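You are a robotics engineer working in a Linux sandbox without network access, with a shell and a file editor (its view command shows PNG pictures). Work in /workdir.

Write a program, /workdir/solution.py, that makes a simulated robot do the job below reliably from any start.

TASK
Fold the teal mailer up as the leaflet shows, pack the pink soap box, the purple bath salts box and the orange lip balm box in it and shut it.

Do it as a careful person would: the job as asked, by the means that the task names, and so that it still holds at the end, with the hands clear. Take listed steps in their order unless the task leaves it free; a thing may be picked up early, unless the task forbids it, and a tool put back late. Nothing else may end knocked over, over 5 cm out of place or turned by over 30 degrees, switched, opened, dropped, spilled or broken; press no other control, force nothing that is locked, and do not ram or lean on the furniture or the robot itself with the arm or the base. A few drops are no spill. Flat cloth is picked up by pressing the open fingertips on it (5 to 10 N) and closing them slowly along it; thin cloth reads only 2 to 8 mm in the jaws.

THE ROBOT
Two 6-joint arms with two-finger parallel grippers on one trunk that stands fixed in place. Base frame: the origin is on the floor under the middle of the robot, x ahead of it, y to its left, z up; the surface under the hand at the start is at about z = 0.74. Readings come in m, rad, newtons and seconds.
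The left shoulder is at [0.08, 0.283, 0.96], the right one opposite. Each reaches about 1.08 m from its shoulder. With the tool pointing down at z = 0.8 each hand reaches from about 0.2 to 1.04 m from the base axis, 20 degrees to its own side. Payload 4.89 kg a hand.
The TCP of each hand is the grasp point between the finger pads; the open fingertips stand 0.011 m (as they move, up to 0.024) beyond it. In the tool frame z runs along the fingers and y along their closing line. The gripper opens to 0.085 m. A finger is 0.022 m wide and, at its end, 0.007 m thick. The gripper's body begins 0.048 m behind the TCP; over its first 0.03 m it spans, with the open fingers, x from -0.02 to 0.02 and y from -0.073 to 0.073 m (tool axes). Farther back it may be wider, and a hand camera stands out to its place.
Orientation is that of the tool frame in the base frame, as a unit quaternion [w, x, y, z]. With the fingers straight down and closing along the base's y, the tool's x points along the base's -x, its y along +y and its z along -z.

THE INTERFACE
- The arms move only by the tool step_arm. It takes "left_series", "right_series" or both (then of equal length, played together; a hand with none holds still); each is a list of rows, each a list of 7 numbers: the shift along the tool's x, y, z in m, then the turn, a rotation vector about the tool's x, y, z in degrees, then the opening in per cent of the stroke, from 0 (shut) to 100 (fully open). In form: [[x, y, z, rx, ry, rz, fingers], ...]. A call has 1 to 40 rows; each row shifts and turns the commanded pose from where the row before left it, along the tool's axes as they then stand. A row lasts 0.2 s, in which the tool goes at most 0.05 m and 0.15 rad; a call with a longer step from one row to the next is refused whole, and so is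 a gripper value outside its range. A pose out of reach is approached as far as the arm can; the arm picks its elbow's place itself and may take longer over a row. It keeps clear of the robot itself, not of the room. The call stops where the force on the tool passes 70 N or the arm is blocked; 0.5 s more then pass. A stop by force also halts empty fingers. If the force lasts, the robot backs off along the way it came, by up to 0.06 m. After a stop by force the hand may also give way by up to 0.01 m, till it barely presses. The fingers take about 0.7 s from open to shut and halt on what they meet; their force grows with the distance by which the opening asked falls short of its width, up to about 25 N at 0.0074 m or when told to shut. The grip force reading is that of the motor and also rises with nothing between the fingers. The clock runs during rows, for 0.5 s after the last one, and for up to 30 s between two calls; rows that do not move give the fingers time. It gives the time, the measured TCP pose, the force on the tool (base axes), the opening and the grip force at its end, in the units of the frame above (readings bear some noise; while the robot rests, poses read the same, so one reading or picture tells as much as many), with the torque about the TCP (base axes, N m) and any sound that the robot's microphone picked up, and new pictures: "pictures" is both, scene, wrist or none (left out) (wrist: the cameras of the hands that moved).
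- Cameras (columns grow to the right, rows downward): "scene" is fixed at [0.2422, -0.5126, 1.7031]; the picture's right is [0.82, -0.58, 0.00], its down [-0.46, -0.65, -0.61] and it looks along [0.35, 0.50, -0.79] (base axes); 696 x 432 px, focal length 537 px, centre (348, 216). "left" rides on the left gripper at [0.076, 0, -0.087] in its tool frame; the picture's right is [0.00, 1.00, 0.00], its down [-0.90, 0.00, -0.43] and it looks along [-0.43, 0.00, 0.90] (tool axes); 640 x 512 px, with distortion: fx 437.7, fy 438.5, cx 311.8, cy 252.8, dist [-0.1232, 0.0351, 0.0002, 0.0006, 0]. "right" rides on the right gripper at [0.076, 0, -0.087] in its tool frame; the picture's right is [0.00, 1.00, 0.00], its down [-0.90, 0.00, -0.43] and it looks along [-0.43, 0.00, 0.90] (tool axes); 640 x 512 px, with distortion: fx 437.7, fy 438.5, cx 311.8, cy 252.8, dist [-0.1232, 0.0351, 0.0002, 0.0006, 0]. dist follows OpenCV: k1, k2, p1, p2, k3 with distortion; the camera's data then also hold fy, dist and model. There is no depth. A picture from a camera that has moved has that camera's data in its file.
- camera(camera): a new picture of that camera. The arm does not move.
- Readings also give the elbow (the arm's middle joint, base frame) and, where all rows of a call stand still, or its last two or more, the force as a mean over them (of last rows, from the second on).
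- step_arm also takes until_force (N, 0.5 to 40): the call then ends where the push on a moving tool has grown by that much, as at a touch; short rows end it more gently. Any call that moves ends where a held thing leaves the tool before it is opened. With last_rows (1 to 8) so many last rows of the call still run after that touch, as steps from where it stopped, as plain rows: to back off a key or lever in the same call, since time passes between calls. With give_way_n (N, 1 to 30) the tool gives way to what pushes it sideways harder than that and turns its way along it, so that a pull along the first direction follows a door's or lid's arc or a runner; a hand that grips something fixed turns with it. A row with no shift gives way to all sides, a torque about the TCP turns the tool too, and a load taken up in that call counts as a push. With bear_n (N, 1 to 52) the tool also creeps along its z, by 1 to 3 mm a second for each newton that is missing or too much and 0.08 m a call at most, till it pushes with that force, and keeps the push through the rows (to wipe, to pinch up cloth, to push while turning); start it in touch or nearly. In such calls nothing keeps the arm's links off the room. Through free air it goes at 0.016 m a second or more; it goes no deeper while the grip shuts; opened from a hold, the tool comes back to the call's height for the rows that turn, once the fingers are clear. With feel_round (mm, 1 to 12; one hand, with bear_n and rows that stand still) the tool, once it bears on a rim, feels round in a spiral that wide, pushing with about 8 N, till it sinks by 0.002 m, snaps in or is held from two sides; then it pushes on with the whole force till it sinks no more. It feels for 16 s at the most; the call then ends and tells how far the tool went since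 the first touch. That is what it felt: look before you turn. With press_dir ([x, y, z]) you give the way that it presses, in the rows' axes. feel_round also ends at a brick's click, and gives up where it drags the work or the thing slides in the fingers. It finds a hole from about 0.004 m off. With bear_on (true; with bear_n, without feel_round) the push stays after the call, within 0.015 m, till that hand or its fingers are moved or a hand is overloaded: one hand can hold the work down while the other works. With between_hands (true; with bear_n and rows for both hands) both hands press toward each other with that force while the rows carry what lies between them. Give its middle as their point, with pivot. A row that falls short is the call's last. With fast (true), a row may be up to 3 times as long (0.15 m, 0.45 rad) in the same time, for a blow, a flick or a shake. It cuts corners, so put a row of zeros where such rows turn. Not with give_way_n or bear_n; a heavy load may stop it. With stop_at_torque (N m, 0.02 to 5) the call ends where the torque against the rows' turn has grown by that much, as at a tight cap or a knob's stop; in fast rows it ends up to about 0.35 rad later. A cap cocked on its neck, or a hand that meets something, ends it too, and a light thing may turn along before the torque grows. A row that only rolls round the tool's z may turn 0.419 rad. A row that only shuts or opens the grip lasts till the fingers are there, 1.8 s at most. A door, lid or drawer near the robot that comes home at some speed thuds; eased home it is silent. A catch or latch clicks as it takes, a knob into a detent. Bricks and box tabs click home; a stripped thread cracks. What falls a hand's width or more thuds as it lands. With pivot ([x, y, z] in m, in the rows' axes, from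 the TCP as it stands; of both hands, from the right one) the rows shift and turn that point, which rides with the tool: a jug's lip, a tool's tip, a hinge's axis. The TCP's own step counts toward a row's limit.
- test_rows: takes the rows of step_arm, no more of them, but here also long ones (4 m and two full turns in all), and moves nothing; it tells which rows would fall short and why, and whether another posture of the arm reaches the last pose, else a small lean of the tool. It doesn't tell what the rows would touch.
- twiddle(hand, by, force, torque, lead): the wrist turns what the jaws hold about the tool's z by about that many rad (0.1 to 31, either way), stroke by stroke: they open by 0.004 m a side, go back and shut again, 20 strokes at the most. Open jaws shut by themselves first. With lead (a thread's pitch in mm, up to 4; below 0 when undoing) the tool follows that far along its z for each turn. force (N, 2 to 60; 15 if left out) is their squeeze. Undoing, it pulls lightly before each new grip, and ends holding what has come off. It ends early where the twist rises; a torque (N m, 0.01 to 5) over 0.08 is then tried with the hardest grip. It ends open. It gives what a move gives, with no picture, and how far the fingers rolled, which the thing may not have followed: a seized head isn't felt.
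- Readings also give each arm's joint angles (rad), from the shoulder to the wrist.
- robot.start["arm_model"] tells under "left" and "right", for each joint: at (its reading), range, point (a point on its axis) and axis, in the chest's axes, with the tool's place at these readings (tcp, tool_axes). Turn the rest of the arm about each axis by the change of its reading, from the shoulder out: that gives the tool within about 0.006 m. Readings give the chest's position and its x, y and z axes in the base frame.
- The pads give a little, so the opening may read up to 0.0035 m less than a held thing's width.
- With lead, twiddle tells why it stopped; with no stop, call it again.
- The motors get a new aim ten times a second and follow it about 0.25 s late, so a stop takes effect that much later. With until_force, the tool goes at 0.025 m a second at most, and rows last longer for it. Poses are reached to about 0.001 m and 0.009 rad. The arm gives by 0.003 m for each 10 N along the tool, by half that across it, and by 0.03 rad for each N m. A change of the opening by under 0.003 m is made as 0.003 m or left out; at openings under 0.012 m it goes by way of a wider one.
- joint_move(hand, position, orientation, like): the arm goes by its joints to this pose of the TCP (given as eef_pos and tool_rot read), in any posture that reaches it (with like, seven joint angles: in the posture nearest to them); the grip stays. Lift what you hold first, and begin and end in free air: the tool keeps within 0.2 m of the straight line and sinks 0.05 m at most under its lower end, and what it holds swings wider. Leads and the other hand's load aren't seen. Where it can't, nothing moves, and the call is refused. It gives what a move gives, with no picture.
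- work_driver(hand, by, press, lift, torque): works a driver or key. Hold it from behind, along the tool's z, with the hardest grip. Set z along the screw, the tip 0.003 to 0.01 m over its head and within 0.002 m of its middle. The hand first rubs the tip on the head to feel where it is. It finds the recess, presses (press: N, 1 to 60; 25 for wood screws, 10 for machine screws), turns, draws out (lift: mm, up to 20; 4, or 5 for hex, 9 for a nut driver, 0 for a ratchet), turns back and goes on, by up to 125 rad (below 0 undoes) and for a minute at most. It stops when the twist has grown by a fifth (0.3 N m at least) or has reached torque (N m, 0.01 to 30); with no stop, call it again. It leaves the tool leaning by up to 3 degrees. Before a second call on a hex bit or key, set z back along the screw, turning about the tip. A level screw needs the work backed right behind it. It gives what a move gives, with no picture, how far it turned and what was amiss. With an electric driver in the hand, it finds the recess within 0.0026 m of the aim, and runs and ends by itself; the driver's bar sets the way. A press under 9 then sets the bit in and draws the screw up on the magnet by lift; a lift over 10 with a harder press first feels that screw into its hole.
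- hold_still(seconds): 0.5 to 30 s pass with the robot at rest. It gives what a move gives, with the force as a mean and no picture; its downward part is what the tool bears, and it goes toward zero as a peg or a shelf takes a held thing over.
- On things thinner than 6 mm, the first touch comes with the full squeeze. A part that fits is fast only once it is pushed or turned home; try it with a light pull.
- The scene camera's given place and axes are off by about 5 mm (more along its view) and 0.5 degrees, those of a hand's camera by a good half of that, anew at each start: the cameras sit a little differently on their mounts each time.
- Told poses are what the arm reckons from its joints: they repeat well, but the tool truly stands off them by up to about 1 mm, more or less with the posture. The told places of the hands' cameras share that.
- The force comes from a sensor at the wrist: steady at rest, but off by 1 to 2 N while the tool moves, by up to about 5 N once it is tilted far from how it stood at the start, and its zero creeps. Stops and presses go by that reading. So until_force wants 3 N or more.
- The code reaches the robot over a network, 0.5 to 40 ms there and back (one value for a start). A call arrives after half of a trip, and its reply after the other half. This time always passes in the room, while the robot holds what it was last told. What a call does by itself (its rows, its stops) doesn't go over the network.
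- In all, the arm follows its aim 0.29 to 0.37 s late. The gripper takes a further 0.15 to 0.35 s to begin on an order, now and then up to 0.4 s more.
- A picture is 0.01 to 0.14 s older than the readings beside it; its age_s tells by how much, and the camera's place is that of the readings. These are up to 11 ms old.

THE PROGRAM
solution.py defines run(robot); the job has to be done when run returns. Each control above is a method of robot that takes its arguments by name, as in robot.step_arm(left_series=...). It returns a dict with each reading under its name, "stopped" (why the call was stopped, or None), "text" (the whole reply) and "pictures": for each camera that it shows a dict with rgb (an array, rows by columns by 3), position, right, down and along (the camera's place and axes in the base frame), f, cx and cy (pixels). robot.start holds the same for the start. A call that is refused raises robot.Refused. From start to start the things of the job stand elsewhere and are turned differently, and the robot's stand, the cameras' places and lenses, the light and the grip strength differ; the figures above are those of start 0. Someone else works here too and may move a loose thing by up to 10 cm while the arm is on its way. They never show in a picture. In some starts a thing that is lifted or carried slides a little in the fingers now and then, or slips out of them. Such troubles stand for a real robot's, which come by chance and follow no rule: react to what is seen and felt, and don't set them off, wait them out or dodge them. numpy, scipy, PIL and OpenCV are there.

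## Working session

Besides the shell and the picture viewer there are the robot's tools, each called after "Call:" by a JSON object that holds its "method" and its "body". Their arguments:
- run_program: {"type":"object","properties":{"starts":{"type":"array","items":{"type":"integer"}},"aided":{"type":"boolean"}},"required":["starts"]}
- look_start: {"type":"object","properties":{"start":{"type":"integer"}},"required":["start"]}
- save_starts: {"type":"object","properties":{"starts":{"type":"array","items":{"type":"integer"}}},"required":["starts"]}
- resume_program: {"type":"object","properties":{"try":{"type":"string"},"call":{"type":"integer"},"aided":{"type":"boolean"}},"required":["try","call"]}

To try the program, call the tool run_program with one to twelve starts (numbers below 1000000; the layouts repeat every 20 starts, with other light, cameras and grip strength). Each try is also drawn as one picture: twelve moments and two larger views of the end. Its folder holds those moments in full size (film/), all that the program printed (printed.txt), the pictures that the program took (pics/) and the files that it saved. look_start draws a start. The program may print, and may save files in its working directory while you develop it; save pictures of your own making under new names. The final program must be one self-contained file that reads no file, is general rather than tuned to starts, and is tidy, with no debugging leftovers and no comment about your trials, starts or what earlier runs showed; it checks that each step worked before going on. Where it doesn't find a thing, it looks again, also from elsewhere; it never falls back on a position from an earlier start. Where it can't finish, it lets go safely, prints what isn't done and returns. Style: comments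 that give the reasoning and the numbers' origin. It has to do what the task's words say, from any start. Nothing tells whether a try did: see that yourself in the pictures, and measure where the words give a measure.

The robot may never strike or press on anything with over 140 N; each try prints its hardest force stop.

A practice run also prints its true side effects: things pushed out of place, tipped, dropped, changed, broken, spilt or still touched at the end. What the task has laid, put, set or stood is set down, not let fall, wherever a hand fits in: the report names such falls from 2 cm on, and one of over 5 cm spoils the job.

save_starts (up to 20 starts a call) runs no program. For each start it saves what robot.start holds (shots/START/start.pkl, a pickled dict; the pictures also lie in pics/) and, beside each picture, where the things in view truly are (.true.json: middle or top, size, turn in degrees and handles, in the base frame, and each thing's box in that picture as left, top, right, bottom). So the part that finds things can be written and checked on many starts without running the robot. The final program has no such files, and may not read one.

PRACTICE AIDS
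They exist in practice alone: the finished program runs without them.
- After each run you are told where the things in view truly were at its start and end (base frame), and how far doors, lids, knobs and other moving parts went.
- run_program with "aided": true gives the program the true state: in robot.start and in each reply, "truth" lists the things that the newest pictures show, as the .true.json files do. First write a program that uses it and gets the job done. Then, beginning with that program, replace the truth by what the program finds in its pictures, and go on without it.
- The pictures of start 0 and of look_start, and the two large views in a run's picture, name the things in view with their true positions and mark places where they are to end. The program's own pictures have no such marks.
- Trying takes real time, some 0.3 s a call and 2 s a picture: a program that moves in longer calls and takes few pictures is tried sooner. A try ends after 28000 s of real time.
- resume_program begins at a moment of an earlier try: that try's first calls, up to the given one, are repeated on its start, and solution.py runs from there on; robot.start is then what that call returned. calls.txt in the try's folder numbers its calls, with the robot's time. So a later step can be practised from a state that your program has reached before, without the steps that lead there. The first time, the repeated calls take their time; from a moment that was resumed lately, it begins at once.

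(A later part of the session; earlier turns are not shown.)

```bash
cd /workdir && cat src/1_head.py src/2_model.py && cat dev/hook.py && cat dev/mk && ls runs | tail -30
```

```text
"""Fold the teal mailer, pack the three small boxes in it and shut it.

The mailer is modelled as a tree of flat panels on hinges. After every step both hand cameras
look at it, the model is fitted to the pictures, and the step is repeated unless its hinge
stands as it should. One hand always holds the light mailer while the other one folds.

Lengths are in mm and angles in degrees. The room frame is the base frame with z = 0 on the
table. The mailer's frame has its origin under the middle of the floor panel, u to the mailer's
right and v toward the lid.
"""
import re
from collections import Counter, namedtuple
from itertools import product

import cv2
import numpy as np
from scipy.spatial import cKDTree
from scipy.spatial.distance import cdist
from scipy.spatial.transform import Rotation

TABLE = 740.0                      # height of the table top in the base frame
LEFT, RIGHT = 'left', 'right'
SIDE = {LEFT: -1, RIGHT: 1}        # sign of u on a hand's own side of the mailer
OTHER = {LEFT: RIGHT, RIGHT: LEFT}
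U, V, Z = np.eye(3)


class Blocked(Exception):
    """A move ended early: something was in the way, or the pose was out of reach."""


class GiveUp(Exception):
    """A step did not work in several attempts."""


# ------------------------------------------------------------------ small geometry

def sin(a):
    return np.sin(np.radians(a))


def cos(a):
    return np.cos(np.radians(a))


def bearing(d):
    return np.degrees(np.arctan2(d[1], d[0]))


def nearest(a, b, period):
    """The angle a, shifted by whole periods to lie closest to b."""
    return b + (a - b + period / 2) % period - period / 2


def unit(v):
    return v / np.maximum(np.linalg.norm(v, axis=-1, keepdims=True), 1e-9)


def turn(axis, angle):
    return cv2.Rodrigues(np.radians(angle) * np.asarray(axis, float))[0]


def steps(a, b, size):
    """Values from a (left out) to b, no further apart than size."""
    return np.linspace(a, b, int(np.ceil(abs(b - a) / size)) + 1)[1:]


def grid(*axes):
    return np.stack(np.meshgrid(*axes, indexing='ij'), -1).reshape(-1, len(axes))


# ------------------------------------------------------------------ the mailer and the boxes
# All sizes were measured in rectified hand-camera pictures of the flat blank and of the boxes.

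CARD = 3.0                         # thickness; the hinges lie in the middle of the card
Panel = namedtuple('Panel', 'parent hinge outward outline')
Item = namedtuple('Item', 'length width height tint')

# tint: least and greatest [log(red/green), log(blue/green)] of a box's main colour, less the wood's
ITEMS = {'purple bath salts box': Item(70, 46, 18, ((-0.08, 0.42), (0.07, 0.75))),
         'orange lip balm box': Item(66, 30, 18, ((0.12, -0.65), (0.36, 0.06))),
         'pink soap box': Item(70, 46, 20, ((0.07, 0.22), (0.30, 0.46)))}


def make_panels():
    """The panels of the flat blank, parents first; outlines run anticlockwise."""
    def both(half):
        return half + [(-u, v) for u, v in half[::-1]]

    panels = {
        'floor': Panel(None, None, None, both([(93.3, -56.5), (93.3, 56.5)])),
        'front wall': Panel('floor', 56.5, -V, both([(4, -111), (11, -121.5), (90, -121.5), (90, -56.5)])),
        'back wall': Panel('floor', 56.5, V, both([(90, 56.5), (90, 121.5)])),
        'lid': Panel('back wall', 121.5, V, both([(82, 121.5), (82, 231)])),
        'flap': Panel('lid', 231, V, both([(77.5, 231), (77.5, 268), (75.8, 276.4), (71, 283.5),
                                           (64, 288.3), (55.5, 290)]))}
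    ear = [(90, 60), (139, 60), (142.5, 64), (142.5, 103.7), (117, 118), (90, 119.5)]
    wing = [(82, 124), (92, 125.5), (102, 130), (112, 138), (124, 151), (138, 171), (138, 204.6), (82, 224.5)]
    for side, s in SIDE.items():
        for name, parent, outline in (
                ('outer wall', 'floor', [(93.3, -58), (158.3, -58), (158.3, 58), (93.3, 58)]),
                ('wall top', side + ' outer wall', [(158.3, -54), (165.2, -54), (165.2, 54), (158.3, 54)]),
                ('inner wall', side + ' wall top', [(165.2, -54), (228.7, -51), (228.7, 51), (165.2, 54)]),
                ('back ear', 'back wall', ear),
                ('front ear', 'front wall', [(u, -v) for u, v in ear[::-1]]),
                ('wing', 'lid', wing)):
            panels[f'{side} {name}'] = Panel(parent, min(u for u, _ in outline), s * U,
                                             [(s * u, v) for u, v in outline[::s]])
    return panels


PANELS = make_panels()
NAMES = list(PANELS)
HINGES = NAMES[1:]
SIDE_PANELS = ('outer wall', 'wall top', 'inner wall', 'back ear', 'front ear')   # what a locked wall holds
MAP_ORIGIN = np.array([250, 140])  # where the mailer's origin lies in PANEL_MAP
PANEL_MAP = np.full((450, 500), -1, np.int16)   # the flat blank at 1 mm a cell: index of the panel
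for _index, _panel in enumerate(PANELS.values()):
    cv2.fillPoly(PANEL_MAP, [np.int32((_panel.outline + MAP_ORIGIN) * 8)], _index, shift=3)


def panel_at(flat):
    column, row = np.rint(np.clip(flat[..., :2] + MAP_ORIGIN, 0, (499, 449))).astype(int).T
    return PANEL_MAP[row, column].T


def outline_samples(spacing=5):
    """Points along all outlines: panel, place, direction, and the hinge they lie on (0: a cut edge)."""
    rows = []
    for index, panel in enumerate(PANELS.values()):
        corners = np.c_[panel.outline, np.full(len(panel.outline), CARD / 2)]
        for a, b in zip(corners, np.roll(corners, -1, 0)):
            count, along = max(1, int(np.linalg.norm(b - a) / spacing)), unit(b - a)
            for place in a + np.outer((np.arange(count) + 0.5) / count, b - a):
                beyond = panel_at(place + 1.5 * np.cross(along, Z))
                joined = beyond >= 0 and (PANELS[NAMES[beyond]].parent == NAMES[index]
                                          or panel.parent == NAMES[beyond])
                rows.append((index, place, along, max(index, beyond) if joined else 0))
    return [np.array(column) for column in zip(*rows)]


EDGE_PANEL, EDGE_PLACE, EDGE_ALONG, EDGE_HINGE = outline_samples()
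EDGE_SPLIT = np.flatnonzero(np.diff(EDGE_PANEL)) + 1    # where the next panel's outline begins
SPOT_PLACE = grid(np.arange(-240, 241, 20), np.arange(-110, 291, 20), [CARD / 2])
SPOT_PLACE = SPOT_PLACE[panel_at(SPOT_PLACE) >= 0]      # points spread evenly over the card
SPOT_PANEL = panel_at(SPOT_PLACE)


def panel_frames(state):
    """Rotation and shift that take each panel from the flat blank to its place in the room."""
    turns, shifts = [turn(Z, state['yaw'])], [np.array([state['x'], state['y'], 0.0])]
    for name in HINGES:
        panel = PANELS[name]
        parent = NAMES.index(panel.parent)
        fold = turn((panel.outward[1], -panel.outward[0], 0), state[name])
        hinge = panel.hinge * panel.outward + CARD / 2 * Z
        turns.append(turns[parent] @ fold)
        shifts.append(turns[parent] @ (hinge - fold @ hinge) + shifts[parent])
    return np.array(turns), np.array(shifts)


def folded(frames, panels, flat):
    """Places in the room of points of the flat blank."""
    return np.einsum('nij,nj->ni', frames[0][panels], flat) + frames[1][panels]


def behind_card(frames, eye, points, own=-1):
    """Which points a panel (other than their own) hides from the eye."""
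    turns, shifts = frames
    start = np.einsum('kji,kj->ki', turns, eye - shifts)[:, None]
    way = (points - eye) @ turns
    share = (CARD / 2 - start[..., 2]) / np.where(np.abs(way[..., 2]) < 1e-6, 1e-6, way[..., 2])
    index = np.arange(len(NAMES))[:, None]
    hit = panel_at(start + share[..., None] * way) == index
    return (hit & (share > 0) & (share < 1) & (index != own)).any(0)


# ================= development hook (not part of the final program) =================
import pickle, base64, time, traceback, os
np.set_printoptions(precision=1, suppress=True, linewidth=200)
_LOG, _CALLS = open('log.txt', 'w'), open('moves.txt', 'w')
def log(*a):
    print(*a, file=_LOG, flush=True); print(*a, file=_CALLS, flush=True)
_print = print
SHORT = {n: {'front wall': 'F', 'back wall': 'B', 'lid': 'lid', 'flap': 'flap'}.get(n) or n[0].upper() + {'outer wall': 'o', 'wall top': 't', 'inner wall': 'i', 'back ear': 'Be', 'front ear': 'Fe', 'wing': 'w'}[n.split(' ', 1)[1]] for n in HINGES}
TNAME = {n: 'teal mailer ' + n.replace('flap', 'tuck flap').replace(' wing', ' lid wing') for n in HINGES}
class D: truth = {}; fresh = set(); n = 0; last_move = 0; shown = {}; looks = 0; stage = 0; job = None; mock = False; t = 0
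def note(r):
    for t in r.get('truth', []):
        old = D.truth.get(t['name'])
        if old and (t['name'] in ITEMS or t['name'] == 'teal mailer') and np.linalg.norm(np.subtract(old['centre'], t['centre'])) > .015:
            _print(f"    ~ {t['name']} {fmt(1000 * np.subtract(t['centre'], old['centre']))} turn {t['yaw'] - old['yaw']:.0f} tilt {t.get('tilt')} call {D.n}", file=_CALLS, flush=True)
        D.truth[t['name']] = t; D.fresh.add(t['name'])
def true_state():
    m = D.truth.get('teal mailer')
    if not m: return None
    yaw = m['yaw']; t = D.truth.get('teal mailer back wall')
    if t and 'axis' in t and 'teal mailer back wall' in D.fresh:
        a = nearest(bearing(t['axis']), yaw, 180)
        if abs(a - yaw) < 1.5: yaw = (a + yaw) / 2
    return {'x': m['centre'][0] * 1000, 'y': m['centre'][1] * 1000, 'yaw': yaw, **{n: D.truth[TNAME[n]]['now'] for n in HINGES if TNAME[n] in D.truth}}
class Spy:
    def __init__(s, robot): s.r = robot; s.start = robot.start; s.Refused = robot.Refused; note(robot.start)
    def __getattr__(s, name):
        def f(**kw):
            r = getattr(s.r, name)(**kw); D.n += 1; note(r)
            if name != 'camera': D.last_move = D.n; D.t = r['time_s']
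            return r
        return f
def fmt(v): return '(' + ' '.join(f'{x:.1f}' for x in v) + ')'
_call = Hands.call
def call(self, control, **kw):
    _call(self, control, **kw); r = self.reading
    import sys
    f = sys._getframe(1)
    while f.f_code.co_name in ('move', 'move_both', 'press', 'grip', 'wait'): f = f.f_back
    T = true_state(); ch = ''
    if T:
        p = (np.array([T['x'], T['y'], 0]) - self.origin) @ self.frame
        if self.origin.any(): ch = f"M({p[0]:.0f} {p[1]:.0f} {nearest(T['yaw'] - bearing(self.frame[:, 0]), 0, 360):.0f})" + (f" tilt{D.truth['teal mailer']['tilt']}" if D.truth['teal mailer'].get('tilt') else '')
        for n in HINGES:
            if n in T and abs(T[n] - D.shown.get(n, 0)) > 1.5: D.shown[n] = T[n]; ch += f' {SHORT[n]}={T[n]:.0f}'
    hs = ' '.join(f"{h[0].upper()}{fmt(self.tip(h, True))} F{fmt(self.force(h))}" + (f" w{self.opening(h):.1f}" if .5 < self.opening(h) < 84 else '') for h in SIDE if h + '_series' in kw or np.linalg.norm(self.force(h)) > 6)
    odd = [l[:150] for l in r['text'].split('\n') if 'heard' in l or 'as far as' in l] + ([r['stopped'][:75]] if r['stopped'] else [])
    line = f"[{D.n}] {r['time_s']:.0f}s {f.f_code.co_name}: {hs} | {ch} " + ' '.join(odd)
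    _print(line, file=_CALLS, flush=True)
    if odd and 'left the tool' not in odd[-1] and 'grown' not in odd[-1]: _print('   ', line[:260], file=_LOG, flush=True)
Hands.call = call
def packed_views(views): return [(v.hand, {**v.raw, 'rgb': cv2.imencode('.png', v.raw['rgb'])[1]}) for v in views]
_vinit = View.__init__
def vinit(self, hand, picture):
    self.raw = picture; self.hand = hand
    if not D.mock: _vinit(self, hand, picture)
View.__init__ = vinit
def save(kind, **kw):
    D.looks += 1
    if not D.mock: pickle.dump({**kw, 'truth': dict(D.truth), 'fresh': set(D.fresh), 'T': true_state()}, open(f'{D.looks:03d}_{kind}.pkl', 'wb'))
_pictures = Job.pictures
def pictures(self, aims):
    D.fresh = set(); return _pictures(self, aims)
Job.pictures = pictures
_find = Job.find_mailer
def find_mailer(self, views, span, spin):
    prior, expected, t0 = dict(self.state), dict(self.expected), time.process_time()
    if D.mock:
        self.state = {**self.state, **(expected if self.table else {k: v for k, v in true_state().items() if k in ('x', 'y', 'yaw')})}; self.expected = {}; return True
    ok = _find(self, views, span, spin); T = true_state(); S = self.state
    save('mailer', views=packed_views(views), prior=prior, expected=expected, got=dict(S), free=set(self.free), span=span, spin=spin)
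    txt = f"  look {D.looks} (resume {D.last_move}) {'' if ok else 'LOST '}{time.process_time() - t0:.1f}s {fmt(pose_of(S))}"
    if T:
        T['yaw'] = nearest(T['yaw'], S['yaw'], 360); txt += f" err{fmt(pose_of(S) - pose_of(T))}"
        if not OVERRIDE:
            S, T, prior = ({**A, **{h + ' inner wall': A[h + ' inner wall'] + A.get(h + ' wall top', 0) for h in SIDE if h + ' inner wall' in A}} for A in (S, T, prior))
        if D.truth['teal mailer'].get('tilt'): txt += f" TILT{D.truth['teal mailer']['tilt']}"
        txt += ''.join(f" {SHORT[n]}={T[n]:.0f}" + (f"({S[n] - T[n]:+.0f})" + '?' * (TNAME[n] not in D.fresh) if abs(S[n] - T[n]) > 2.5 and not OVERRIDE else '') for n in HINGES if n in T and (TNAME[n] in D.fresh or not OVERRIDE) and not (n.endswith('ear') and n not in self.free) and 'top' not in n and (abs(T[n] - prior[n]) > 2.5 or (abs(S[n] - T[n]) > 2.5 and not OVERRIDE)))
        if OVERRIDE:
            self.state = {**S, **expected, **{k: v for k, v in T.items() if k not in TNAME or TNAME[k] in D.fresh}}; self.expected = {}; ok = True
    else: txt += ''.join(f" {SHORT[n]}={S[n]:.0f}" for n in HINGES if abs(S[n] - prior[n]) > 2.5)
    log(txt)
    if self.table: pickle.dump((D.stage, D.n, D.last_move, {k: v for k, v in vars(self).items() if k not in ('hands', 'views', 'table', 'last_look')}, {**vars(self.table), 'room': np.int8(np.clip(self.table.room, -60, 127))}), open(f'{D.looks:03d}_job.pkl', 'wb'))
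    return ok
Job.find_mailer = find_mailer
_again = Job.look_again
def look_again(self, hand):
    if D.mock: return
    D.fresh = set(); a = pose_of(self.state); prior = dict(self.state); got = []; _p = self.hands.picture
    self.hands.picture = lambda h: got.append(_p(h)) or got[-1]
    try: _again(self, hand)
    finally:
        del self.hands.picture
        T = true_state(); b = pose_of(self.state); save('again', views=packed_views(got), prior=prior, got=dict(self.state))
        if T: T['yaw'] = nearest(T['yaw'], b[2], 360)
        log(f'  again {D.looks} moved{fmt(b - a)}' + (f' err{fmt(b - pose_of(T))}' if T else ''))
Job.look_again = look_again
_find_item = find_item
def find_item(item, views, state, around, span):
    name = next(n for n in ITEMS if ITEMS[n] is item); t = D.truth.get(name)
    true = t and np.array([t['centre'][0] * 1000, t['centre'][1] * 1000, t['yaw']])
    if D.mock:
        if span == 90: return np.array([*around, 0]) if D.carried == name else None
        return D.job.loose.get(name, true)
    got = _find_item(item, views, state, around, span)
    save('item', views=packed_views(views), name=name, state=dict(state), around=around, span=span, got=got)
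    if got is None: txt = 'none'
    else:
        txt = fmt(got)
        if t: true[2] = nearest(true[2], got[2], 180); txt += ' err' + fmt(got - true)
    if span != 90 or got is not None or D.carried == name: log(f'  item {D.looks} {name.split()[0]} span {span}: {txt}')
    if OVERRIDE and t and name in D.fresh: return true if np.abs(true[:2] - around).max() < span else None
    return got
D.carried = None
_pick = Job.pick
def pick(self, name, hand, axes, span):
    log(f'  pick {name.split()[0]} {hand} span {span} cam {bearing(axes[:, 0]):.0f} lean {np.degrees(np.arcsin(axes[2, 0])):.0f} at {fmt(self.loose[name])}')
    h = _pick(self, name, hand, axes, span); D.carried = name
    if not D.mock: log(f"    held w{self.hands.opening(hand):.1f} f{self.hands.reading[hand + '_grasp_force']}")
    return h
Job.pick = pick
_stages = Job.stages
def stages(self):
    log(f'table front {self.table.front:.0f} wall {self.table.wall:.0f} places', self.work_places().tolist())
    def spy(i, step):
        def attempt():
            D.stage = i; D.carried = None; log(f'== {step.name} [{D.n}] {D.t:.0f}s'); SPY.r.tag = step.name
            if STOP_AT and STOP_AT in step.name: raise SystemExit
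            step.attempt()
        return step._replace(attempt=attempt)
    return [[spy(i, s) for s in stage] for i, stage in enumerate(_stages(self))][D.stage:]
Job.stages = stages
_cal = Job.calibrate
def calibrate(self):
    if D.mock:
        global fit_edges, on_teal
        fit_edges, on_teal = (lambda s, *a: s), (lambda *a: 1)
    _cal(self); log('  mounts', fmt([self.state[k] for k in MOUNT_SPREAD]), self.calibrated)
Job.calibrate = calibrate
SPLIT = {}
_move = Hands.move
def move(self, hand, way, **o):
    import sys
    n = SPLIT.get(sys._getframe(1).f_code.co_name)
    if not n or o.get('bear') or o.get('touch'): return _move(self, hand, way, **o)
    for i in range(0, len(way), n): _move(self, hand, way[i:i + n], **o)
Hands.move = move
_drag = Job.drag
def drag(self, place): log('  drag', fmt(pose_of(self.state)), '->', fmt(place)); _drag(self, place)
Job.drag = drag
_survey = Job.survey
def survey(self):
    D.job = self
    if not RESUME: return _survey(self)
    import zlib
    D.stage, _, D.n, job, table = pickle.loads(zlib.decompress(base64.b64decode(RESUME)))
    vars(self).update(job); self.table = Table.__new__(Table); vars(self.table).update(table); self.table.room = np.float32(self.table.room); self.look()
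Job.survey = survey
_run = run
def run(robot):
    global SPY, Table, print
    D.mock = type(robot).__name__ == 'Mock'
    if D.mock: Table = robot.mock_table(Table)
    def print(*a, **k):
        if k: return _print(*a, **k)
        _print('  !!', *a, file=_LOG, flush=True); _print('  !!', *a, file=_CALLS, flush=True)
    SPY = Spy(robot)
    try: _run(SPY)
    except SystemExit: pass
    except Exception: log(traceback.format_exc())
    log(f'end [{D.n}] {D.t:.0f}s')
#!/usr/bin/env python3
"""mk [final] | [override] [stop=TEXT] [resume=RUN:LOOK] [extra=FILE]"""
import sys,glob,base64,zlib,pickle
A=dict((a.split('=',1)+[True])[:2] for a in sys.argv[1:])
s='\n\n'.join(open(f).read().rstrip('\n')+'\n' for f in sorted(glob.glob('/workdir/src/*.py')))
if 'final' not in A:
    R=''
    if 'resume' in A:
        run,k=A['resume'].split(':'); d=glob.glob(f'/workdir/runs/{run}*')[0]; b=open(f'{d}/{int(k):03d}_job.pkl','rb').read(); R=base64.b64encode(zlib.compress(b)).decode(); print('resume',d.split('/')[-1],'call',pickle.loads(b)[2])
    s+=f"\nOVERRIDE={'override' in A}\nSTOP_AT={A.get('stop','')!r}\nRESUME={R!r}\n"+open('/workdir/dev/hook.py').read()
    if 'extra' in A: s+=open(A['extra']).read()
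open('/workdir/solution.py','w').write(s)
053_start15
053_start3
054_start11
054_start19
054_start3
055_start19
055_start3
056_start19
057_start19
058_start19
059_start19
060_start10
060_start3
060_start6
061_start10
061_start4
061_start6
062_start4
063_start4
064_start6
065_start0
065_start1
065_start11
065_start12
065_start13
065_start2
065_start5
065_start7
065_start8
065_start9
```

```bash
cd /workdir && cat src/3_vision.py
```

```text
# ------------------------------------------------------------------ pictures
# A state is a dict of numbers: 'x', 'y', 'yaw', an angle for each hinge, and under (hand, 0..5)
# the shift and turn by which that hand's camera sits off its told place.

MOUNT_SPREAD = {(hand, k): 3.0 if k < 3 else 0.3 for hand in SIDE for k in range(6)}   # as told


def pose_of(state):
    return np.array([state['x'], state['y'], state['yaw']])


class View:
    """One picture of a hand camera, taken with the fingers shut."""

    def __init__(self, hand, picture):
        self.hand = hand
        self.eye = np.asarray(picture['position']) * 1000 - TABLE * Z
        self.axes = np.column_stack([picture[k] for k in ('right', 'down', 'along')])
        self.focal = np.array([picture['f'], picture.get('fy', picture['f'])])
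        self.centre = np.array([picture['cx'], picture['cy']])
        self.dist = picture.get('dist', np.zeros(5))
        rgb = cv2.GaussianBlur(picture['rgb'].astype(np.float32), (0, 0), 0.8)
        red, green, blue = np.moveaxis(rgb, -1, 0)
        self.log = np.log(rgb + 8)
        self.tint = self.log[..., [0, 2]] - self.log[..., [1]]

        # The own gripper covers the picture below this line (in focal lengths from the centre).
        rows, columns = np.indices(red.shape)
        self.clear = (rows - self.centre[1]) / self.focal[1] < np.interp(
            np.abs(columns - self.centre[0]) / self.focal[0], [0.1, 0.17, 0.32, 0.8], [0.05, 0.26, 0.26, 0.57])
        self.clear[:2] = self.clear[:, :2] = self.clear[:, -2:] = False

        # Ratios of the colours hold in light and shade: the card reads 0.4 to 0.8, wood about -0.3.
        tealness = np.clip((np.minimum(green, blue) - red) / (np.maximum(green, blue) + 6), -0.3, 0.4)
        teal = (tealness > 0.25) & (np.abs(self.tint[..., 1] + 0.05) < 0.22) & self.clear
        self.card = np.dstack([tealness, self.log[..., 1]])
        # Dull or dark places may be the other hand, and say nothing about what lies behind it.
        dull = (np.ptp(rgb, axis=-1) < 0.15 * rgb.max(-1) + 5) | (rgb.max(-1) < 50)
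        self.vote = np.where(teal, 1, np.where(dull | ~self.clear, 0, -1)).astype(np.float32)
        self.coarse_vote = self.vote[::2, ::2].copy()

        # The table is the warmest large thing in view. Taking tint and brightness against it
        # removes the colour cast and the exposure.
        warmth = (red - blue) * self.clear
        table = warmth >= 0.75 * np.percentile(warmth, 97)
        self.tint -= np.median(self.tint[table], 0)
        self.lit = self.clear & (self.log[..., 0] > np.median(self.log[table][:, 0]) - 0.55)
        # The holes in the fluting of a cut edge are dark and not teal.
        self.holes = cv2.dilate(np.uint8(self.clear & ~self.lit & (tealness < 0.1)), np.ones((5, 5)))
        like_wood = (np.abs(self.tint[..., 0]) < 0.09) & (np.abs(self.tint[..., 1]) < 0.13)
        self.wood = self.lit & like_wood
        self.other = np.float32(self.clear & ~like_wood & (tealness < 0.25))     # neither table nor mailer

    def pose(self, state):
        mount = np.array([state[self.hand, k] for k in range(6)])
        return self.eye + self.axes @ mount[:3], self.axes @ turn(mount[3:], 1)

    def project(self, points, state):
        eye, axes = self.pose(state)
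        seen = (points - eye) @ axes
        x, y = np.moveaxis(np.clip(seen[..., :2] / np.maximum(seen[..., 2:], 1), -1.5, 1.5), -1, 0)
        k1, k2, p1, p2, k3 = self.dist
        r2 = x * x + y * y
        scale = 1 + r2 * (k1 + r2 * (k2 + r2 * k3))
        return self.centre + self.focal * np.stack([x * scale + 2 * p1 * x * y + p2 * (r2 + 2 * x * x),
                                                    y * scale + 2 * p2 * x * y + p1 * (r2 + 2 * y * y)], -1)

    @staticmethod
    def pick(image, pixels):
        """The image's values at the nearest pixels, or at its border for those outside."""
        index = np.rint(np.clip(pixels, 0, (image.shape[1] - 1, image.shape[0] - 1))).astype(int)
        return image[index[..., 1], index[..., 0]]

    def crossings(self, points, along, shading, state, offsets):
        """Look across edges. Gives their pixels, their inward normals, and for each of the offsets along the
        normal how much the picture looks like such an edge there (0 to 1). At an edge of the card the teal
        begins, or (weighted by shading) it gets lighter or darker; with no shading, any change of colour counts."""
        pixels = self.project(points, state)
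        tangent = unit(self.project(points + along, state) - pixels)
        normal = tangent[:, ::-1] * (1, -1)
        places = np.float32(pixels[:, None] + offsets[:, None] * normal[:, None])

        def slope(image):
            return sum(sign * cv2.remap(image, np.float32(places + (sign * normal + aside * tangent)[:, None]),
                                        None, cv2.INTER_LINEAR, borderMode=cv2.BORDER_REPLICATE)
                       for sign in (1, -1) for aside in (-1, 1)) / 2

        if shading is None:
            strength = np.linalg.norm(slope(self.log), axis=-1)
        else:
            teal, light = np.moveaxis(slope(self.card), -1, 0)
            teal_there = self.pick(self.card, places + 2 * normal[:, None])[..., 0] > 0.2
            strength = np.maximum(teal, 0) + shading[:, None] * np.abs(light) * teal_there
        return pixels, normal, strength / (strength + 0.15) * self.pick(self.clear, places)


def fit_edges(state, spread, views, outline, reaches):
    """Adjust the numbers named in spread (with how far off each may be) till the outline lies on the
    edges in the pictures. Each round searches a shorter way (reaches, in pixels) across the edges."""
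    names, sigma = list(spread), np.array(list(spread.values()), float)
    start, change = dict(state), np.zeros(len(spread))

    def changed(by):
        return {**start, **{name: start[name] + d for name, d in zip(names, by * sigma)}}

    for reach in reaches:
        state, offsets, matches, weights = changed(change), np.linspace(-reach, reach, 8 * reach + 1), [], []
        for view in views:
            place, along, shading = outline(state, view.pose(state)[0])
            if len(along):
                pixels, normal, strength = view.crossings(place(state), along, shading, state, offsets)
                best = np.argmax(strength * (1 - 0.15 * (offsets / reach) ** 2), 1)
                matches.append((view, place, pixels + offsets[best, None] * normal, normal))
                weights.append(np.clip(strength.max(1) - 0.15, 0, 1) * (np.abs(offsets[best]) < reach))
        if not matches:
            break

        def misses(by):
            trial = changed(by)
            return np.concatenate([((view.project(place(trial), trial) - target) * normal).sum(1)
                                   for view, place, target, normal in matches])

        miss = misses(change)
        slopes = np.column_stack([(misses(change + 0.01 * e) - miss) / 0.01 for e in np.eye(len(names))])
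        step = np.zeros(len(names))
        for tolerance in (reach / 2, reach / 3, reach / 4, reach / 4):    # wrong matches lose their say
            weight = np.concatenate(weights) / (1 + ((miss + slopes @ step) / tolerance) ** 2) ** 2
            step = -np.linalg.solve(slopes.T * weight @ slopes + np.eye(len(names)),
                                    slopes.T * weight @ miss + change)
        change += step
    return changed(change)


# ------------------------------------------------------------------ finding the mailer

def mailer_outline(state, eye):
    """The edges of the card that the eye sees, on the faces that are turned toward it."""
    frames = panel_frames(state)
    toward = np.einsum('ni,nij->nj', unit(eye - folded(frames, EDGE_PANEL, EDGE_PLACE)), frames[0][EDGE_PANEL])
    facing = np.sign(toward[:, 2])
    flat = EDGE_PLACE + facing[:, None] * CARD / 2 * Z
    bend = np.array([0] + [state[name] for name in HINGES])[EDGE_HINGE]
    shows = (EDGE_HINGE == 0) | (facing * bend < -30)     # a crease shows from its outside
    shows[shows] = ~behind_card(frames, eye, folded(frames, EDGE_PANEL, flat)[shows], EDGE_PANEL[shows])
    # A cut that faces the eye shows the brown fluting, even against more teal.
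    fluting = (EDGE_HINGE == 0) & ((toward * np.cross(EDGE_ALONG, Z)).sum(1) > 0.3)
    panels, flat = EDGE_PANEL[shows], flat[shows]
    along = np.einsum('nij,nj->ni', frames[0][panels], EDGE_ALONG[shows]) * facing[shows, None]
    return (lambda trial: folded(panel_frames(trial), panels, flat)), along, 0.4 * ~fluting[shows]


def search_pose(state, views, span, spin):
    """The pose within span (mm) and spin (degrees) that puts most of the card on teal pixels."""
    spots = folded(panel_frames({**state, 'x': 0, 'y': 0, 'yaw': 0}), SPOT_PANEL, SPOT_PLACE)
    best = np.array([[state['x'], state['y'], state['yaw']]])
    for pitch, every, keep in ((24, 4, 6), (8, 2, 2), (3, 1, 1)):
        shifts, spins = (np.arange(-round(a), round(a) + 1) for a in (span / pitch, 3 * spin / pitch))
        poses = (best[:, None] + grid(shifts, shifts, spins / 3) * pitch).reshape(-1, 3)
        scores = []
        for yaw in np.unique(poses[:, 2]):
            same = poses[poses[:, 2] == yaw]
            points = (same * (1, 1, 0))[:, None] + spots[::every] @ turn(Z, yaw).T
            votes = sum(view.pick(view.vote, view.project(points, state)) for view in views)
            scores.append(np.c_[same, votes.sum(1)])
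        scores = np.vstack(scores)
        best, span, spin = scores[np.argsort(-scores[:, 3])[:keep], :3], pitch, pitch / 3
    return {**state, **dict(zip(('x', 'y', 'yaw'), best[0]))}


def on_teal(state, views):
    """The share of the card that falls on teal pixels: low if the model is not where the mailer is."""
    spots = folded(panel_frames(state), SPOT_PANEL, SPOT_PLACE)
    votes = np.concatenate([view.pick(view.vote, view.project(spots, state)) for view in views])
    return (votes > 0).sum() / max((votes != 0).sum(), 60)


def agreement(state, views):
    """How well the model explains the pictures: teal within its silhouette, and edges along its outline.
    An edge in the picture counts once, however many of the model's lie on it. No card is under the table."""
    rim = folded(panel_frames(state), EDGE_PANEL, EDGE_PLACE)
    score = np.minimum(rim[:, 2], 0).sum()
    for view in views:
        silhouette = np.zeros(view.coarse_vote.shape, np.uint8)
        for outline in np.split(np.int32(4 * view.project(rim, state)), EDGE_SPLIT):
            cv2.fillPoly(silhouette, [outline], 1, shift=3)
        score += 0.04 * (view.coarse_vote * silhouette).sum()
        place, along, shading = mailer_outline(state, view.pose(state)[0])
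        if len(along):
            pixels, normal, strength = view.crossings(place(state), along, shading, state, np.array([-2.5, -1, 0, 1, 2.5]))
            gain = (strength * (0.8, 1, 1, 1, 0.8)).max(1) + view.pick(view.clear, pixels) * np.where(
                shading, -0.2, 0.5 * view.pick(view.holes, pixels - 1.5 * normal) - 0.5)
            score += (gain / cKDTree(pixels).query_ball_point(pixels, 3.5, return_length=True)).sum()
    return score


# Ways to vary the model: by how much each number changes in a step, which moves edges by about 5 mm.
# Some turn one panel and turn the next one back, so that its far end stays.
POSE_MOVES = [{'x': 4}, {'y': 4}, {'yaw': 2}]
HINGE_MOVES = [{'front wall': 4}, {'back wall': 2}, {'back wall': 3, 'lid': -4.5, 'flap': 2},
               {'lid': 2}, {'lid': 3, 'flap': -6}, {'flap': 5}] + [
    {f'{side} {name}': step for name, step in move.items()} for side in SIDE for move in (
        {'outer wall': 3}, {'wall top': 2.5, 'inner wall': 2.5}, {'outer wall': 4, 'wall top': -2, 'inner wall': -2},
        {'back ear': 5}, {'front ear': 5}, {'wing': 5})]
POSE_SPREAD = {'x': 10, 'y': 10, 'yaw': 5}


def improve(state, views, moves, reach, margin):
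    """Try each move by up to `reach` steps either way, and keep what agrees better by the margin."""
    best = agreement(state, views)
    for move in moves:
        start = state
        for count in range(-reach, reach + 1):
            trial = {**start, **{name: start[name] + count * step for name, step in move.items()}}
            lid_sunk = trial['back wall'] + trial['lid'] > max(182, start['back wall'] + start['lid'])
            if count and not lid_sunk and all(-20 < trial[name] < 115 for name in move if name in HINGES):
                score = agreement(trial, views)
                if score > best + (margin if state is start else 0):
                    state, best = trial, score
    return state


def follow_mailer(state, expected, free, views, span, spin):
    """Fit the pose and the free hinges. The last step may have worked, sprung back or missed, so the fit
    starts from each of these. Gives None if none of them comes to lie on the teal in the pictures."""
    moves = [move for move in HINGE_MOVES if set(move) <= free]
    changing = [move for move in moves if set(move) & set(expected)]
    spread = {**POSE_SPREAD, **dict.fromkeys(sorted(free), 4)}
    fits = []
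    for share in (1, 0.56, 0) if changing else (1,):
        guess = {**state, **{name: state[name] + share * (value - state[name]) for name, value in expected.items()}}
        guess = improve(search_pose(guess, views, span, spin), views, POSE_MOVES * 2, 4, 0)
        guess = fit_edges(guess, POSE_SPREAD, views, mailer_outline, (6, 3))
        guess = improve(improve(guess, views, changing, 10, 5), views, POSE_MOVES + changing, 4, 2)
        fits.append(fit_edges(guess, spread, views, mailer_outline, (5, 3)))
    state = improve(max(fits, key=lambda fit: agreement(fit, views)), views, moves, 24, 5)
    state = fit_edges(state, spread, views, mailer_outline, (4, 3, 2, 2))
    return state if on_teal(state, views) > 0.6 else None


# ------------------------------------------------------------------ finding the boxes

def item_edges(item, spacing=4):
    """Points on a box's top rim and on its foot: place, direction, and the side's outward normal."""
    rows = []
    for out, reach, half in ((U, item.length, item.width), (V, item.width, item.length)):
        for sign in (1, -1):
            along = np.cross(Z, sign * out)
            for s in np.arange(-half / 2 + 3, half / 2 - 2, spacing):
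                place = sign * out * reach / 2 + s * along
                rows += [(place + item.height * Z, along, 0 * Z), (place, along, sign * out)]
    return [np.array(column) for column in zip(*rows)]


def find_item(item, views, state, around, span):
    """Pose (x, y, yaw) of a box within span of a place, or None."""
    masks = [np.float32(((view.tint > item.tint[0]) & (view.tint < item.tint[1])).all(-1) & view.lit)
             for view in views]
    card = panel_frames(state)

    # First the patch of its colour, seen at the height of its top.
    ticks = np.arange(-span, span + 1, 3.0)
    cells = grid(around[0] + ticks, around[1] + ticks, [item.height])
    patches = [view.pick(mask, view.project(cells, state)) for view, mask in zip(views, masks)]
    cover = cv2.GaussianBlur(np.max(patches, 0).reshape(len(ticks), -1), (0, 0), 3.5)
    if cover.max() < 0.3:
        return None
    middle = cells[np.argmax(cover)] * (1, 1, 0)

    # Then the rectangle of its top, which has to have edges all round and that colour within. The print
    # and the foot have edges too, so table or card has to lie all round the box and nowhere on it.
    place, along, outward = item_edges(item)
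    rim = ~outward.any(1)
    inside = grid(*(np.linspace(-0.44, 0.44, 6) * size for size in item[:2]), [item.height])
    shifts = middle + grid(np.arange(-20, 21, 2.0), np.arange(-20, 21, 2.0), [0])
    best = (-1, None)
    for yaw in range(0, 180, 5):
        axes, score = turn(Z, yaw), np.zeros(len(shifts))
        for view, mask in zip(views, masks):
            def values(image, points):
                return view.pick(image, view.project(shifts[:, None] + points @ axes.T, state))
            across = 2 * np.cross(along[rim], Z)
            jump = np.linalg.norm(values(view.log, place[rim] + across) - values(view.log, place[rim] - across), axis=-1)
            side_shows = across @ axes.T @ (view.eye - middle) > 0
            beside = np.where(side_shows[:, None], place[~rim], place[rim]) + 2 * across
            score += ((jump / (jump + 0.25) * values(view.clear, place[rim])).mean(1) + 0.5 * values(mask, inside).mean(1)
                      + values(view.other, inside).mean(1) - values(view.other, beside).mean(1))
        if score.max() > best[0]:
            best = score.max(), dict(zip('xyz', shifts[np.argmax(score)]), yaw=yaw)

    def outline(pose, eye):
        def placed(trial, points=place):
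            return points @ turn(Z, trial['yaw']).T + (trial['x'], trial['y'], trial['z'])
        axes = turn(Z, pose['yaw'])
        shows = rim | ((unit(eye - placed(pose)) * (outward @ axes.T)).sum(1) > 0.15)
        shows &= ~behind_card(card, eye, placed(pose) + 2 * CARD * Z * ~rim[:, None])
        return (lambda trial: placed(trial, place[shows])), along[shows] @ axes.T, None

    pose = fit_edges({**state, **best[1]}, {'x': 5, 'y': 5, 'z': 1, 'yaw': 5}, views, outline, (5, 3, 2))
    return pose_of(pose)


# ------------------------------------------------------------------ the table

class Table:
    """Where the table ends, and how far each place on it is from anything that is not to be moved."""
    X, Y = np.arange(150, 1200, 5.0), np.arange(-700, 800, 5.0)

    def __init__(self, views, state, boxes):
        cells = grid(self.X, self.Y, [0])
        shape = len(self.X), len(self.Y)
        wood = np.any([view.pick(view.wood, view.project(cells, state)) for view in views], 0)
        wood = cv2.morphologyEx(np.uint8(wood).reshape(shape), cv2.MORPH_OPEN, np.ones((5, 5)))
        # The blank and the boxes, with their shadows, lie on table as well.
        flat = (cells - (state['x'], state['y'], 0)) @ turn(Z, state['yaw'])
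        covered = cv2.dilate(np.uint8(panel_at(flat) >= 0).reshape(shape), np.ones((7, 7)))
        for pose in boxes:
            covered |= (np.hypot(cells[:, 0] - pose[0], cells[:, 1] - pose[1]) < 65).reshape(shape)
        labels = cv2.connectedComponents(wood | covered)[1]
        free = labels == np.argmax(np.bincount(labels[covered > 0]))
        wood = free & (wood > 0)

        self.front = np.percentile(self.X[wood.argmax(0)[wood.any(0)]], 30)
        self.wall = np.percentile(self.Y[::-1][wood[:, ::-1].argmax(1)[wood.any(1)]], 70)
        # Before the front edge there is air: the blank may hang over it, the fingers pass.
        free |= (self.X < self.front + 20)[:, None]
        free &= self.Y < self.wall
        self.room = 5 * (cv2.distanceTransform(np.uint8(free), cv2.DIST_L2, 5)
                         - cv2.distanceTransform(np.uint8(~free), cv2.DIST_L2, 5))

    def clearance(self, points):
        return View.pick(self.room, (points[..., 1::-1] - (self.Y[0], self.X[0])) / 5)
```

```bash
cd /workdir && for s in 2 13 0 5; do echo "== $s"; grep -n -A14 -m1 "== lock the right" runs/065_start$s/moves.txt | cut -c1-220; done; for s in 0 1 2 5 7 8 9 11 12 13; do echo -n "$s: "; grep -A12 -m1 "== lock the right" runs/065_start$s/moves.txt | grep -E "bend:|fold_side" | sed -E 's/.*\| //' | tr '\n' ';' | cut -c1-250; echo; done
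```

```text
== 2
183:== lock the right wall [178] 418s
184-[179] 426s hold_floor: L(-51.7 -16.1 70.1) F(1.4 -0.1 0.8) w23.7 R(221.1 0.8 172.0) F(-0.4 -0.8 0.1) | M(0 -1 1) 
185-[180] 428s hold: L(-37.8 0.4 39.1) F(1.6 0.2 1.0) w23.7 | M(0 -1 1) 
186-[181] 429s hold: L(-37.9 0.6 11.1) F(1.3 0.4 0.6) w23.7 | M(0 -1 1) 
187-[182] 431s hold: L(-37.8 0.8 6.4) F(-1.0 -6.6 32.0) w26.1 | M(0 -1 1) 
188-[183] 433s hold: L(-37.5 -1.1 6.2) F(1.1 -6.3 34.3) w26.1 | M(0 -1 1) 
189-[184] 434s hold: L(-37.3 -1.5 6.0) F(-1.2 -5.2 34.0) w26.7 | M(0 -1 1) 
190-  again 18 moved(-0.7 -0.2 0.4) err(0.2 0.1 -0.4)
191-[186] 436s fold_side: L(-37.4 -0.5 5.8) F(-1.3 -5.5 34.5) w26.7 R(235.7 1.3 79.9) F(-0.0 -0.4 -0.2) | M(0 -0 0) 
192-[187] 438s scoop: L(-37.4 -0.5 5.8) F(-1.3 -5.3 34.3) w26.7 R(238.5 1.9 3.2) F(-0.1 -0.4 0.1) | M(0 -0 0) 
193-[188] 441s scoop: L(-37.3 -0.4 5.8) F(-0.9 -5.1 34.1) w26.7 R(238.8 2.1 0.2) F(0.8 -2.6 4.7) | M(0 -0 0) 
194-[189] 445s scoop: L(-37.3 -0.4 5.8) F(-1.4 -5.2 33.8) w26.7 R(234.4 2.7 0.2) F(8.2 -2.2 6.6) | M(0 -0 0) 
195-[190] 446s scoop: L(-37.3 -0.4 5.8) F(-1.6 -5.3 34.3) w26.7 R(232.2 2.6 15.6) F(6.0 -0.9 0.0) | M(0 -0 0) Rt=7 Ri=7 
196-[191] 449s scoop: L(-37.3 -0.4 5.8) F(-1.2 -5.4 34.4) w26.7 R(221.4 2.7 39.6) F(5.2 0.6 0.8) | M(0 -0 0) Rt=15 Ri=22 
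197-[192] 452s scoop: L(-37.3 -0.4 5.8) F(-1.4 -5.6 34.3) w26.7 R(240.7 0.3 5.0) F(-0.3 -0.6 0.1) | M(0 -0 0) Rt=-1 Ri=5 
== 13
203:== lock the right wall [195] 426s
204-[196] 436s hold_floor: L(-50.9 -18.3 70.5) F(0.5 -0.6 -0.8) w23.9 R(219.1 1.1 170.4) F(-0.3 0.6 -0.5) | M(1 0 0) 
205-[197] 437s hold: L(-37.3 -0.5 39.1) F(0.7 -0.7 -1.4) w23.9 | M(1 0 0) 
206-[198] 438s hold: L(-37.4 -0.4 11.2) F(0.7 -0.6 -0.1) w23.9 | M(1 0 0) 
207-[199] 440s hold: L(-37.2 -0.1 5.8) F(-0.7 -7.1 33.1) w25.1 | M(1 0 0) 
208-[200] 441s hold: L(-36.9 -1.6 5.4) F(0.5 -6.1 34.8) w26.0 | M(1 0 0) 
209-[201] 442s hold: L(-36.8 -2.7 5.1) F(-1.7 -4.8 33.3) w26.4 | M(1 0 0) 
210-  again 22 moved(0.6 0.0 0.3) err(0.3 0.7 -0.2)
211-[203] 444s fold_side: L(-36.8 -3.1 5.1) F(-2.2 -4.9 33.2) w26.4 R(234.3 1.4 80.4) F(-0.1 0.5 0.8) | M(1 -0 0) 
212-[204] 446s scoop: L(-36.8 -3.1 5.1) F(-1.3 -5.0 33.1) w26.4 R(237.4 1.9 4.0) F(-0.3 -0.0 0.6) | M(1 -0 0) 
213-[205] 449s scoop: L(-36.7 -3.1 5.1) F(-1.7 -4.6 33.1) w26.4 R(237.1 2.3 -0.1) F(-2.1 -0.7 7.0) | M(1 -0 0) 
214-[206] 452s scoop: L(-36.7 -3.1 5.1) F(-2.2 -4.9 32.8) w26.4 R(233.9 2.4 -0.1) F(8.4 -1.5 9.7) | M(1 -0 0) 
215-[207] 454s scoop: L(-36.7 -3.1 5.1) F(-2.2 -4.6 32.8) w26.4 R(231.8 2.5 14.4) F(8.3 0.2 1.3) | M(1 -0 0) Rt=6 Ri=7 
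216-[208] 456s scoop: L(-36.8 -3.0 5.1) F(-2.2 -4.5 33.2) w26.4 R(221.6 2.4 38.3) F(6.7 1.3 2.0) | M(1 -0 0) Rt=15 Ri=21 
217-[209] 458s scoop: L(-36.8 -3.0 5.1) F(-2.2 -5.5 33.6) w26.4 R(240.8 0.1 6.6) F(0.9 -0.3 0.5) | M(1 -0 0) Rt=-0 Ri=4 
== 0
201:== lock the right wall [193] 438s
202-[194] 447s hold_floor: L(-51.1 -15.6 71.1) F(0.0 0.7 0.5) w24.4 R(220.0 -1.5 169.6) F(-0.2 -0.9 0.0) | M(-1 -1 0) 
203-[195] 448s hold: L(-37.6 -0.1 39.8) F(-0.1 0.0 0.9) w24.4 | M(-1 -1 0) 
204-[196] 450s hold: L(-37.2 0.2 12.0) F(0.2 0.1 1.0) w24.4 | M(-1 -1 0) 
205-[197] 452s hold: L(-37.1 -0.2 5.5) F(-4.4 -7.6 33.0) w26.3 | M(-1 0 0) 
206-[198] 453s hold: L(-36.9 -1.4 5.1) F(-0.4 -6.3 34.0) w26.9 | M(-1 0 0) 
207-[199] 455s hold: L(-36.4 -2.0 5.1) F(-0.9 -3.9 34.5) w26.3 | M(-1 0 0) 
208-  again 22 moved(-0.7 -0.2 0.1) err(-0.6 -1.4 -0.0)
209-[201] 457s fold_side: L(-36.6 -1.4 5.1) F(-0.6 -4.0 34.4) w26.3 R(234.5 -2.3 80.3) F(-1.4 -0.9 0.1) | M(-1 1 0) 
210-[202] 459s scoop: L(-36.6 -1.4 5.1) F(-0.6 -4.2 34.5) w26.3 R(237.5 -0.2 2.6) F(-0.3 -0.6 0.2) | M(-1 1 0) 
211-[203] 461s scoop: L(-36.6 -1.4 5.1) F(-0.6 -4.1 34.3) w26.3 R(237.3 0.1 -0.2) F(-0.5 -0.8 4.7) | M(-1 1 0) 
212-[204] 465s scoop: L(-36.6 -1.4 5.0) F(-1.2 -4.1 34.3) w26.3 R(232.5 0.7 -0.1) F(8.6 -1.9 4.2) | M(-1 1 0) 
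213-[205] 466s scoop: L(-36.6 -1.4 5.0) F(-1.2 -4.3 35.1) w26.3 R(230.5 0.8 15.5) F(6.6 1.1 1.1) | M(-1 1 0) Rt=7 Ri=7 
214-[206] 468s scoop: L(-36.7 -1.4 5.0) F(-1.0 -4.0 34.5) w26.3 R(219.3 0.7 39.5) F(5.8 -0.3 1.8) | M(-1 1 0) Rt=15 Ri=22 
215-[207] 470s scoop: L(-36.7 -1.4 5.0) F(-0.7 -4.3 34.9) w26.3 R(241.0 -0.3 5.7) F(-0.5 -0.5 -0.1) | M(-1 1 0) Rt=-1 Ri=5 
== 5
168:== lock the right wall [166] 386s
169-[167] 394s hold_floor: L(-51.0 -16.0 69.9) F(0.3 -0.6 0.8) w24.5 R(219.8 1.5 169.8) F(0.5 0.4 0.5) | M(0 -0 -0) 
170-[168] 396s hold: L(-37.4 0.4 39.3) F(-0.1 -0.3 1.1) w24.5 | M(0 -0 -0) 
171-[169] 397s hold: L(-37.3 0.7 11.7) F(-0.7 -0.1 1.4) w24.5 | M(0 -0 -0) 
172-[170] 399s hold: L(-37.2 -0.2 5.3) F(-0.4 -8.1 31.8) w26.4 | M(0 -0 -0) 
173-[171] 401s hold: L(-36.8 -1.5 4.8) F(-1.5 -7.0 34.1) w26.0 | M(0 -0 -0) 
174-[172] 402s hold: L(-36.8 -2.4 4.7) F(1.0 -5.0 33.6) w26.4 | M(0 -0 -0) 
175-  again 17 moved(0.2 0.7 -0.1) err(0.5 0.9 0.2)
176-[174] 404s fold_side: L(-36.0 -2.9 4.7) F(1.2 -5.4 33.6) w26.4 R(234.2 2.9 79.9) F(-0.1 1.1 0.9) | M(1 -1 -0) 
177-[175] 406s scoop: L(-36.0 -2.9 4.7) F(1.2 -5.6 33.9) w26.4 R(237.5 1.1 3.4) F(0.5 1.3 0.3) | M(1 -1 -0) 
178-[176] 408s scoop: L(-36.0 -2.9 4.7) F(1.2 -5.1 33.4) w26.4 R(237.5 1.3 -0.0) F(1.1 0.6 5.0) | M(1 -1 -0) 
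179-[177] 412s scoop: L(-36.0 -2.9 4.7) F(0.9 -4.8 33.4) w26.4 R(233.8 1.0 0.1) F(10.3 -0.0 6.1) | M(1 -1 -0) 
180-[178] 413s scoop: L(-36.1 -2.9 4.7) F(0.7 -5.6 34.1) w26.4 R(232.1 1.1 16.3) F(5.8 4.0 0.6) | M(1 -1 -0) Rt=7 Ri=7 
181-[179] 416s scoop: L(-36.1 -2.9 4.7) F(0.6 -4.8 33.5) w26.4 R(221.1 1.0 40.0) F(4.7 2.8 2.3) | M(1 -1 -0) Rt=19 Ri=18 
182-[180] 418s scoop: L(-36.1 -2.9 4.7) F(0.7 -5.2 33.9) w26.4 R(240.9 1.1 6.2) F(0.4 1.4 0.7) | M(1 -1 -0) Rt=4 Ri=4 
0: M(-1 1 0) ;

1: M(1 0 -0) ;

2: M(0 -0 0) ;

5: M(1 -1 -0) ;

7: M(0 1 0) ;

8: M(1 1 -0) ;

9: M(1 -0 0) ;

11: M(1 1 0) ;

12: M(-1 0 -1) ;

13: M(1 -0 0) ;
```

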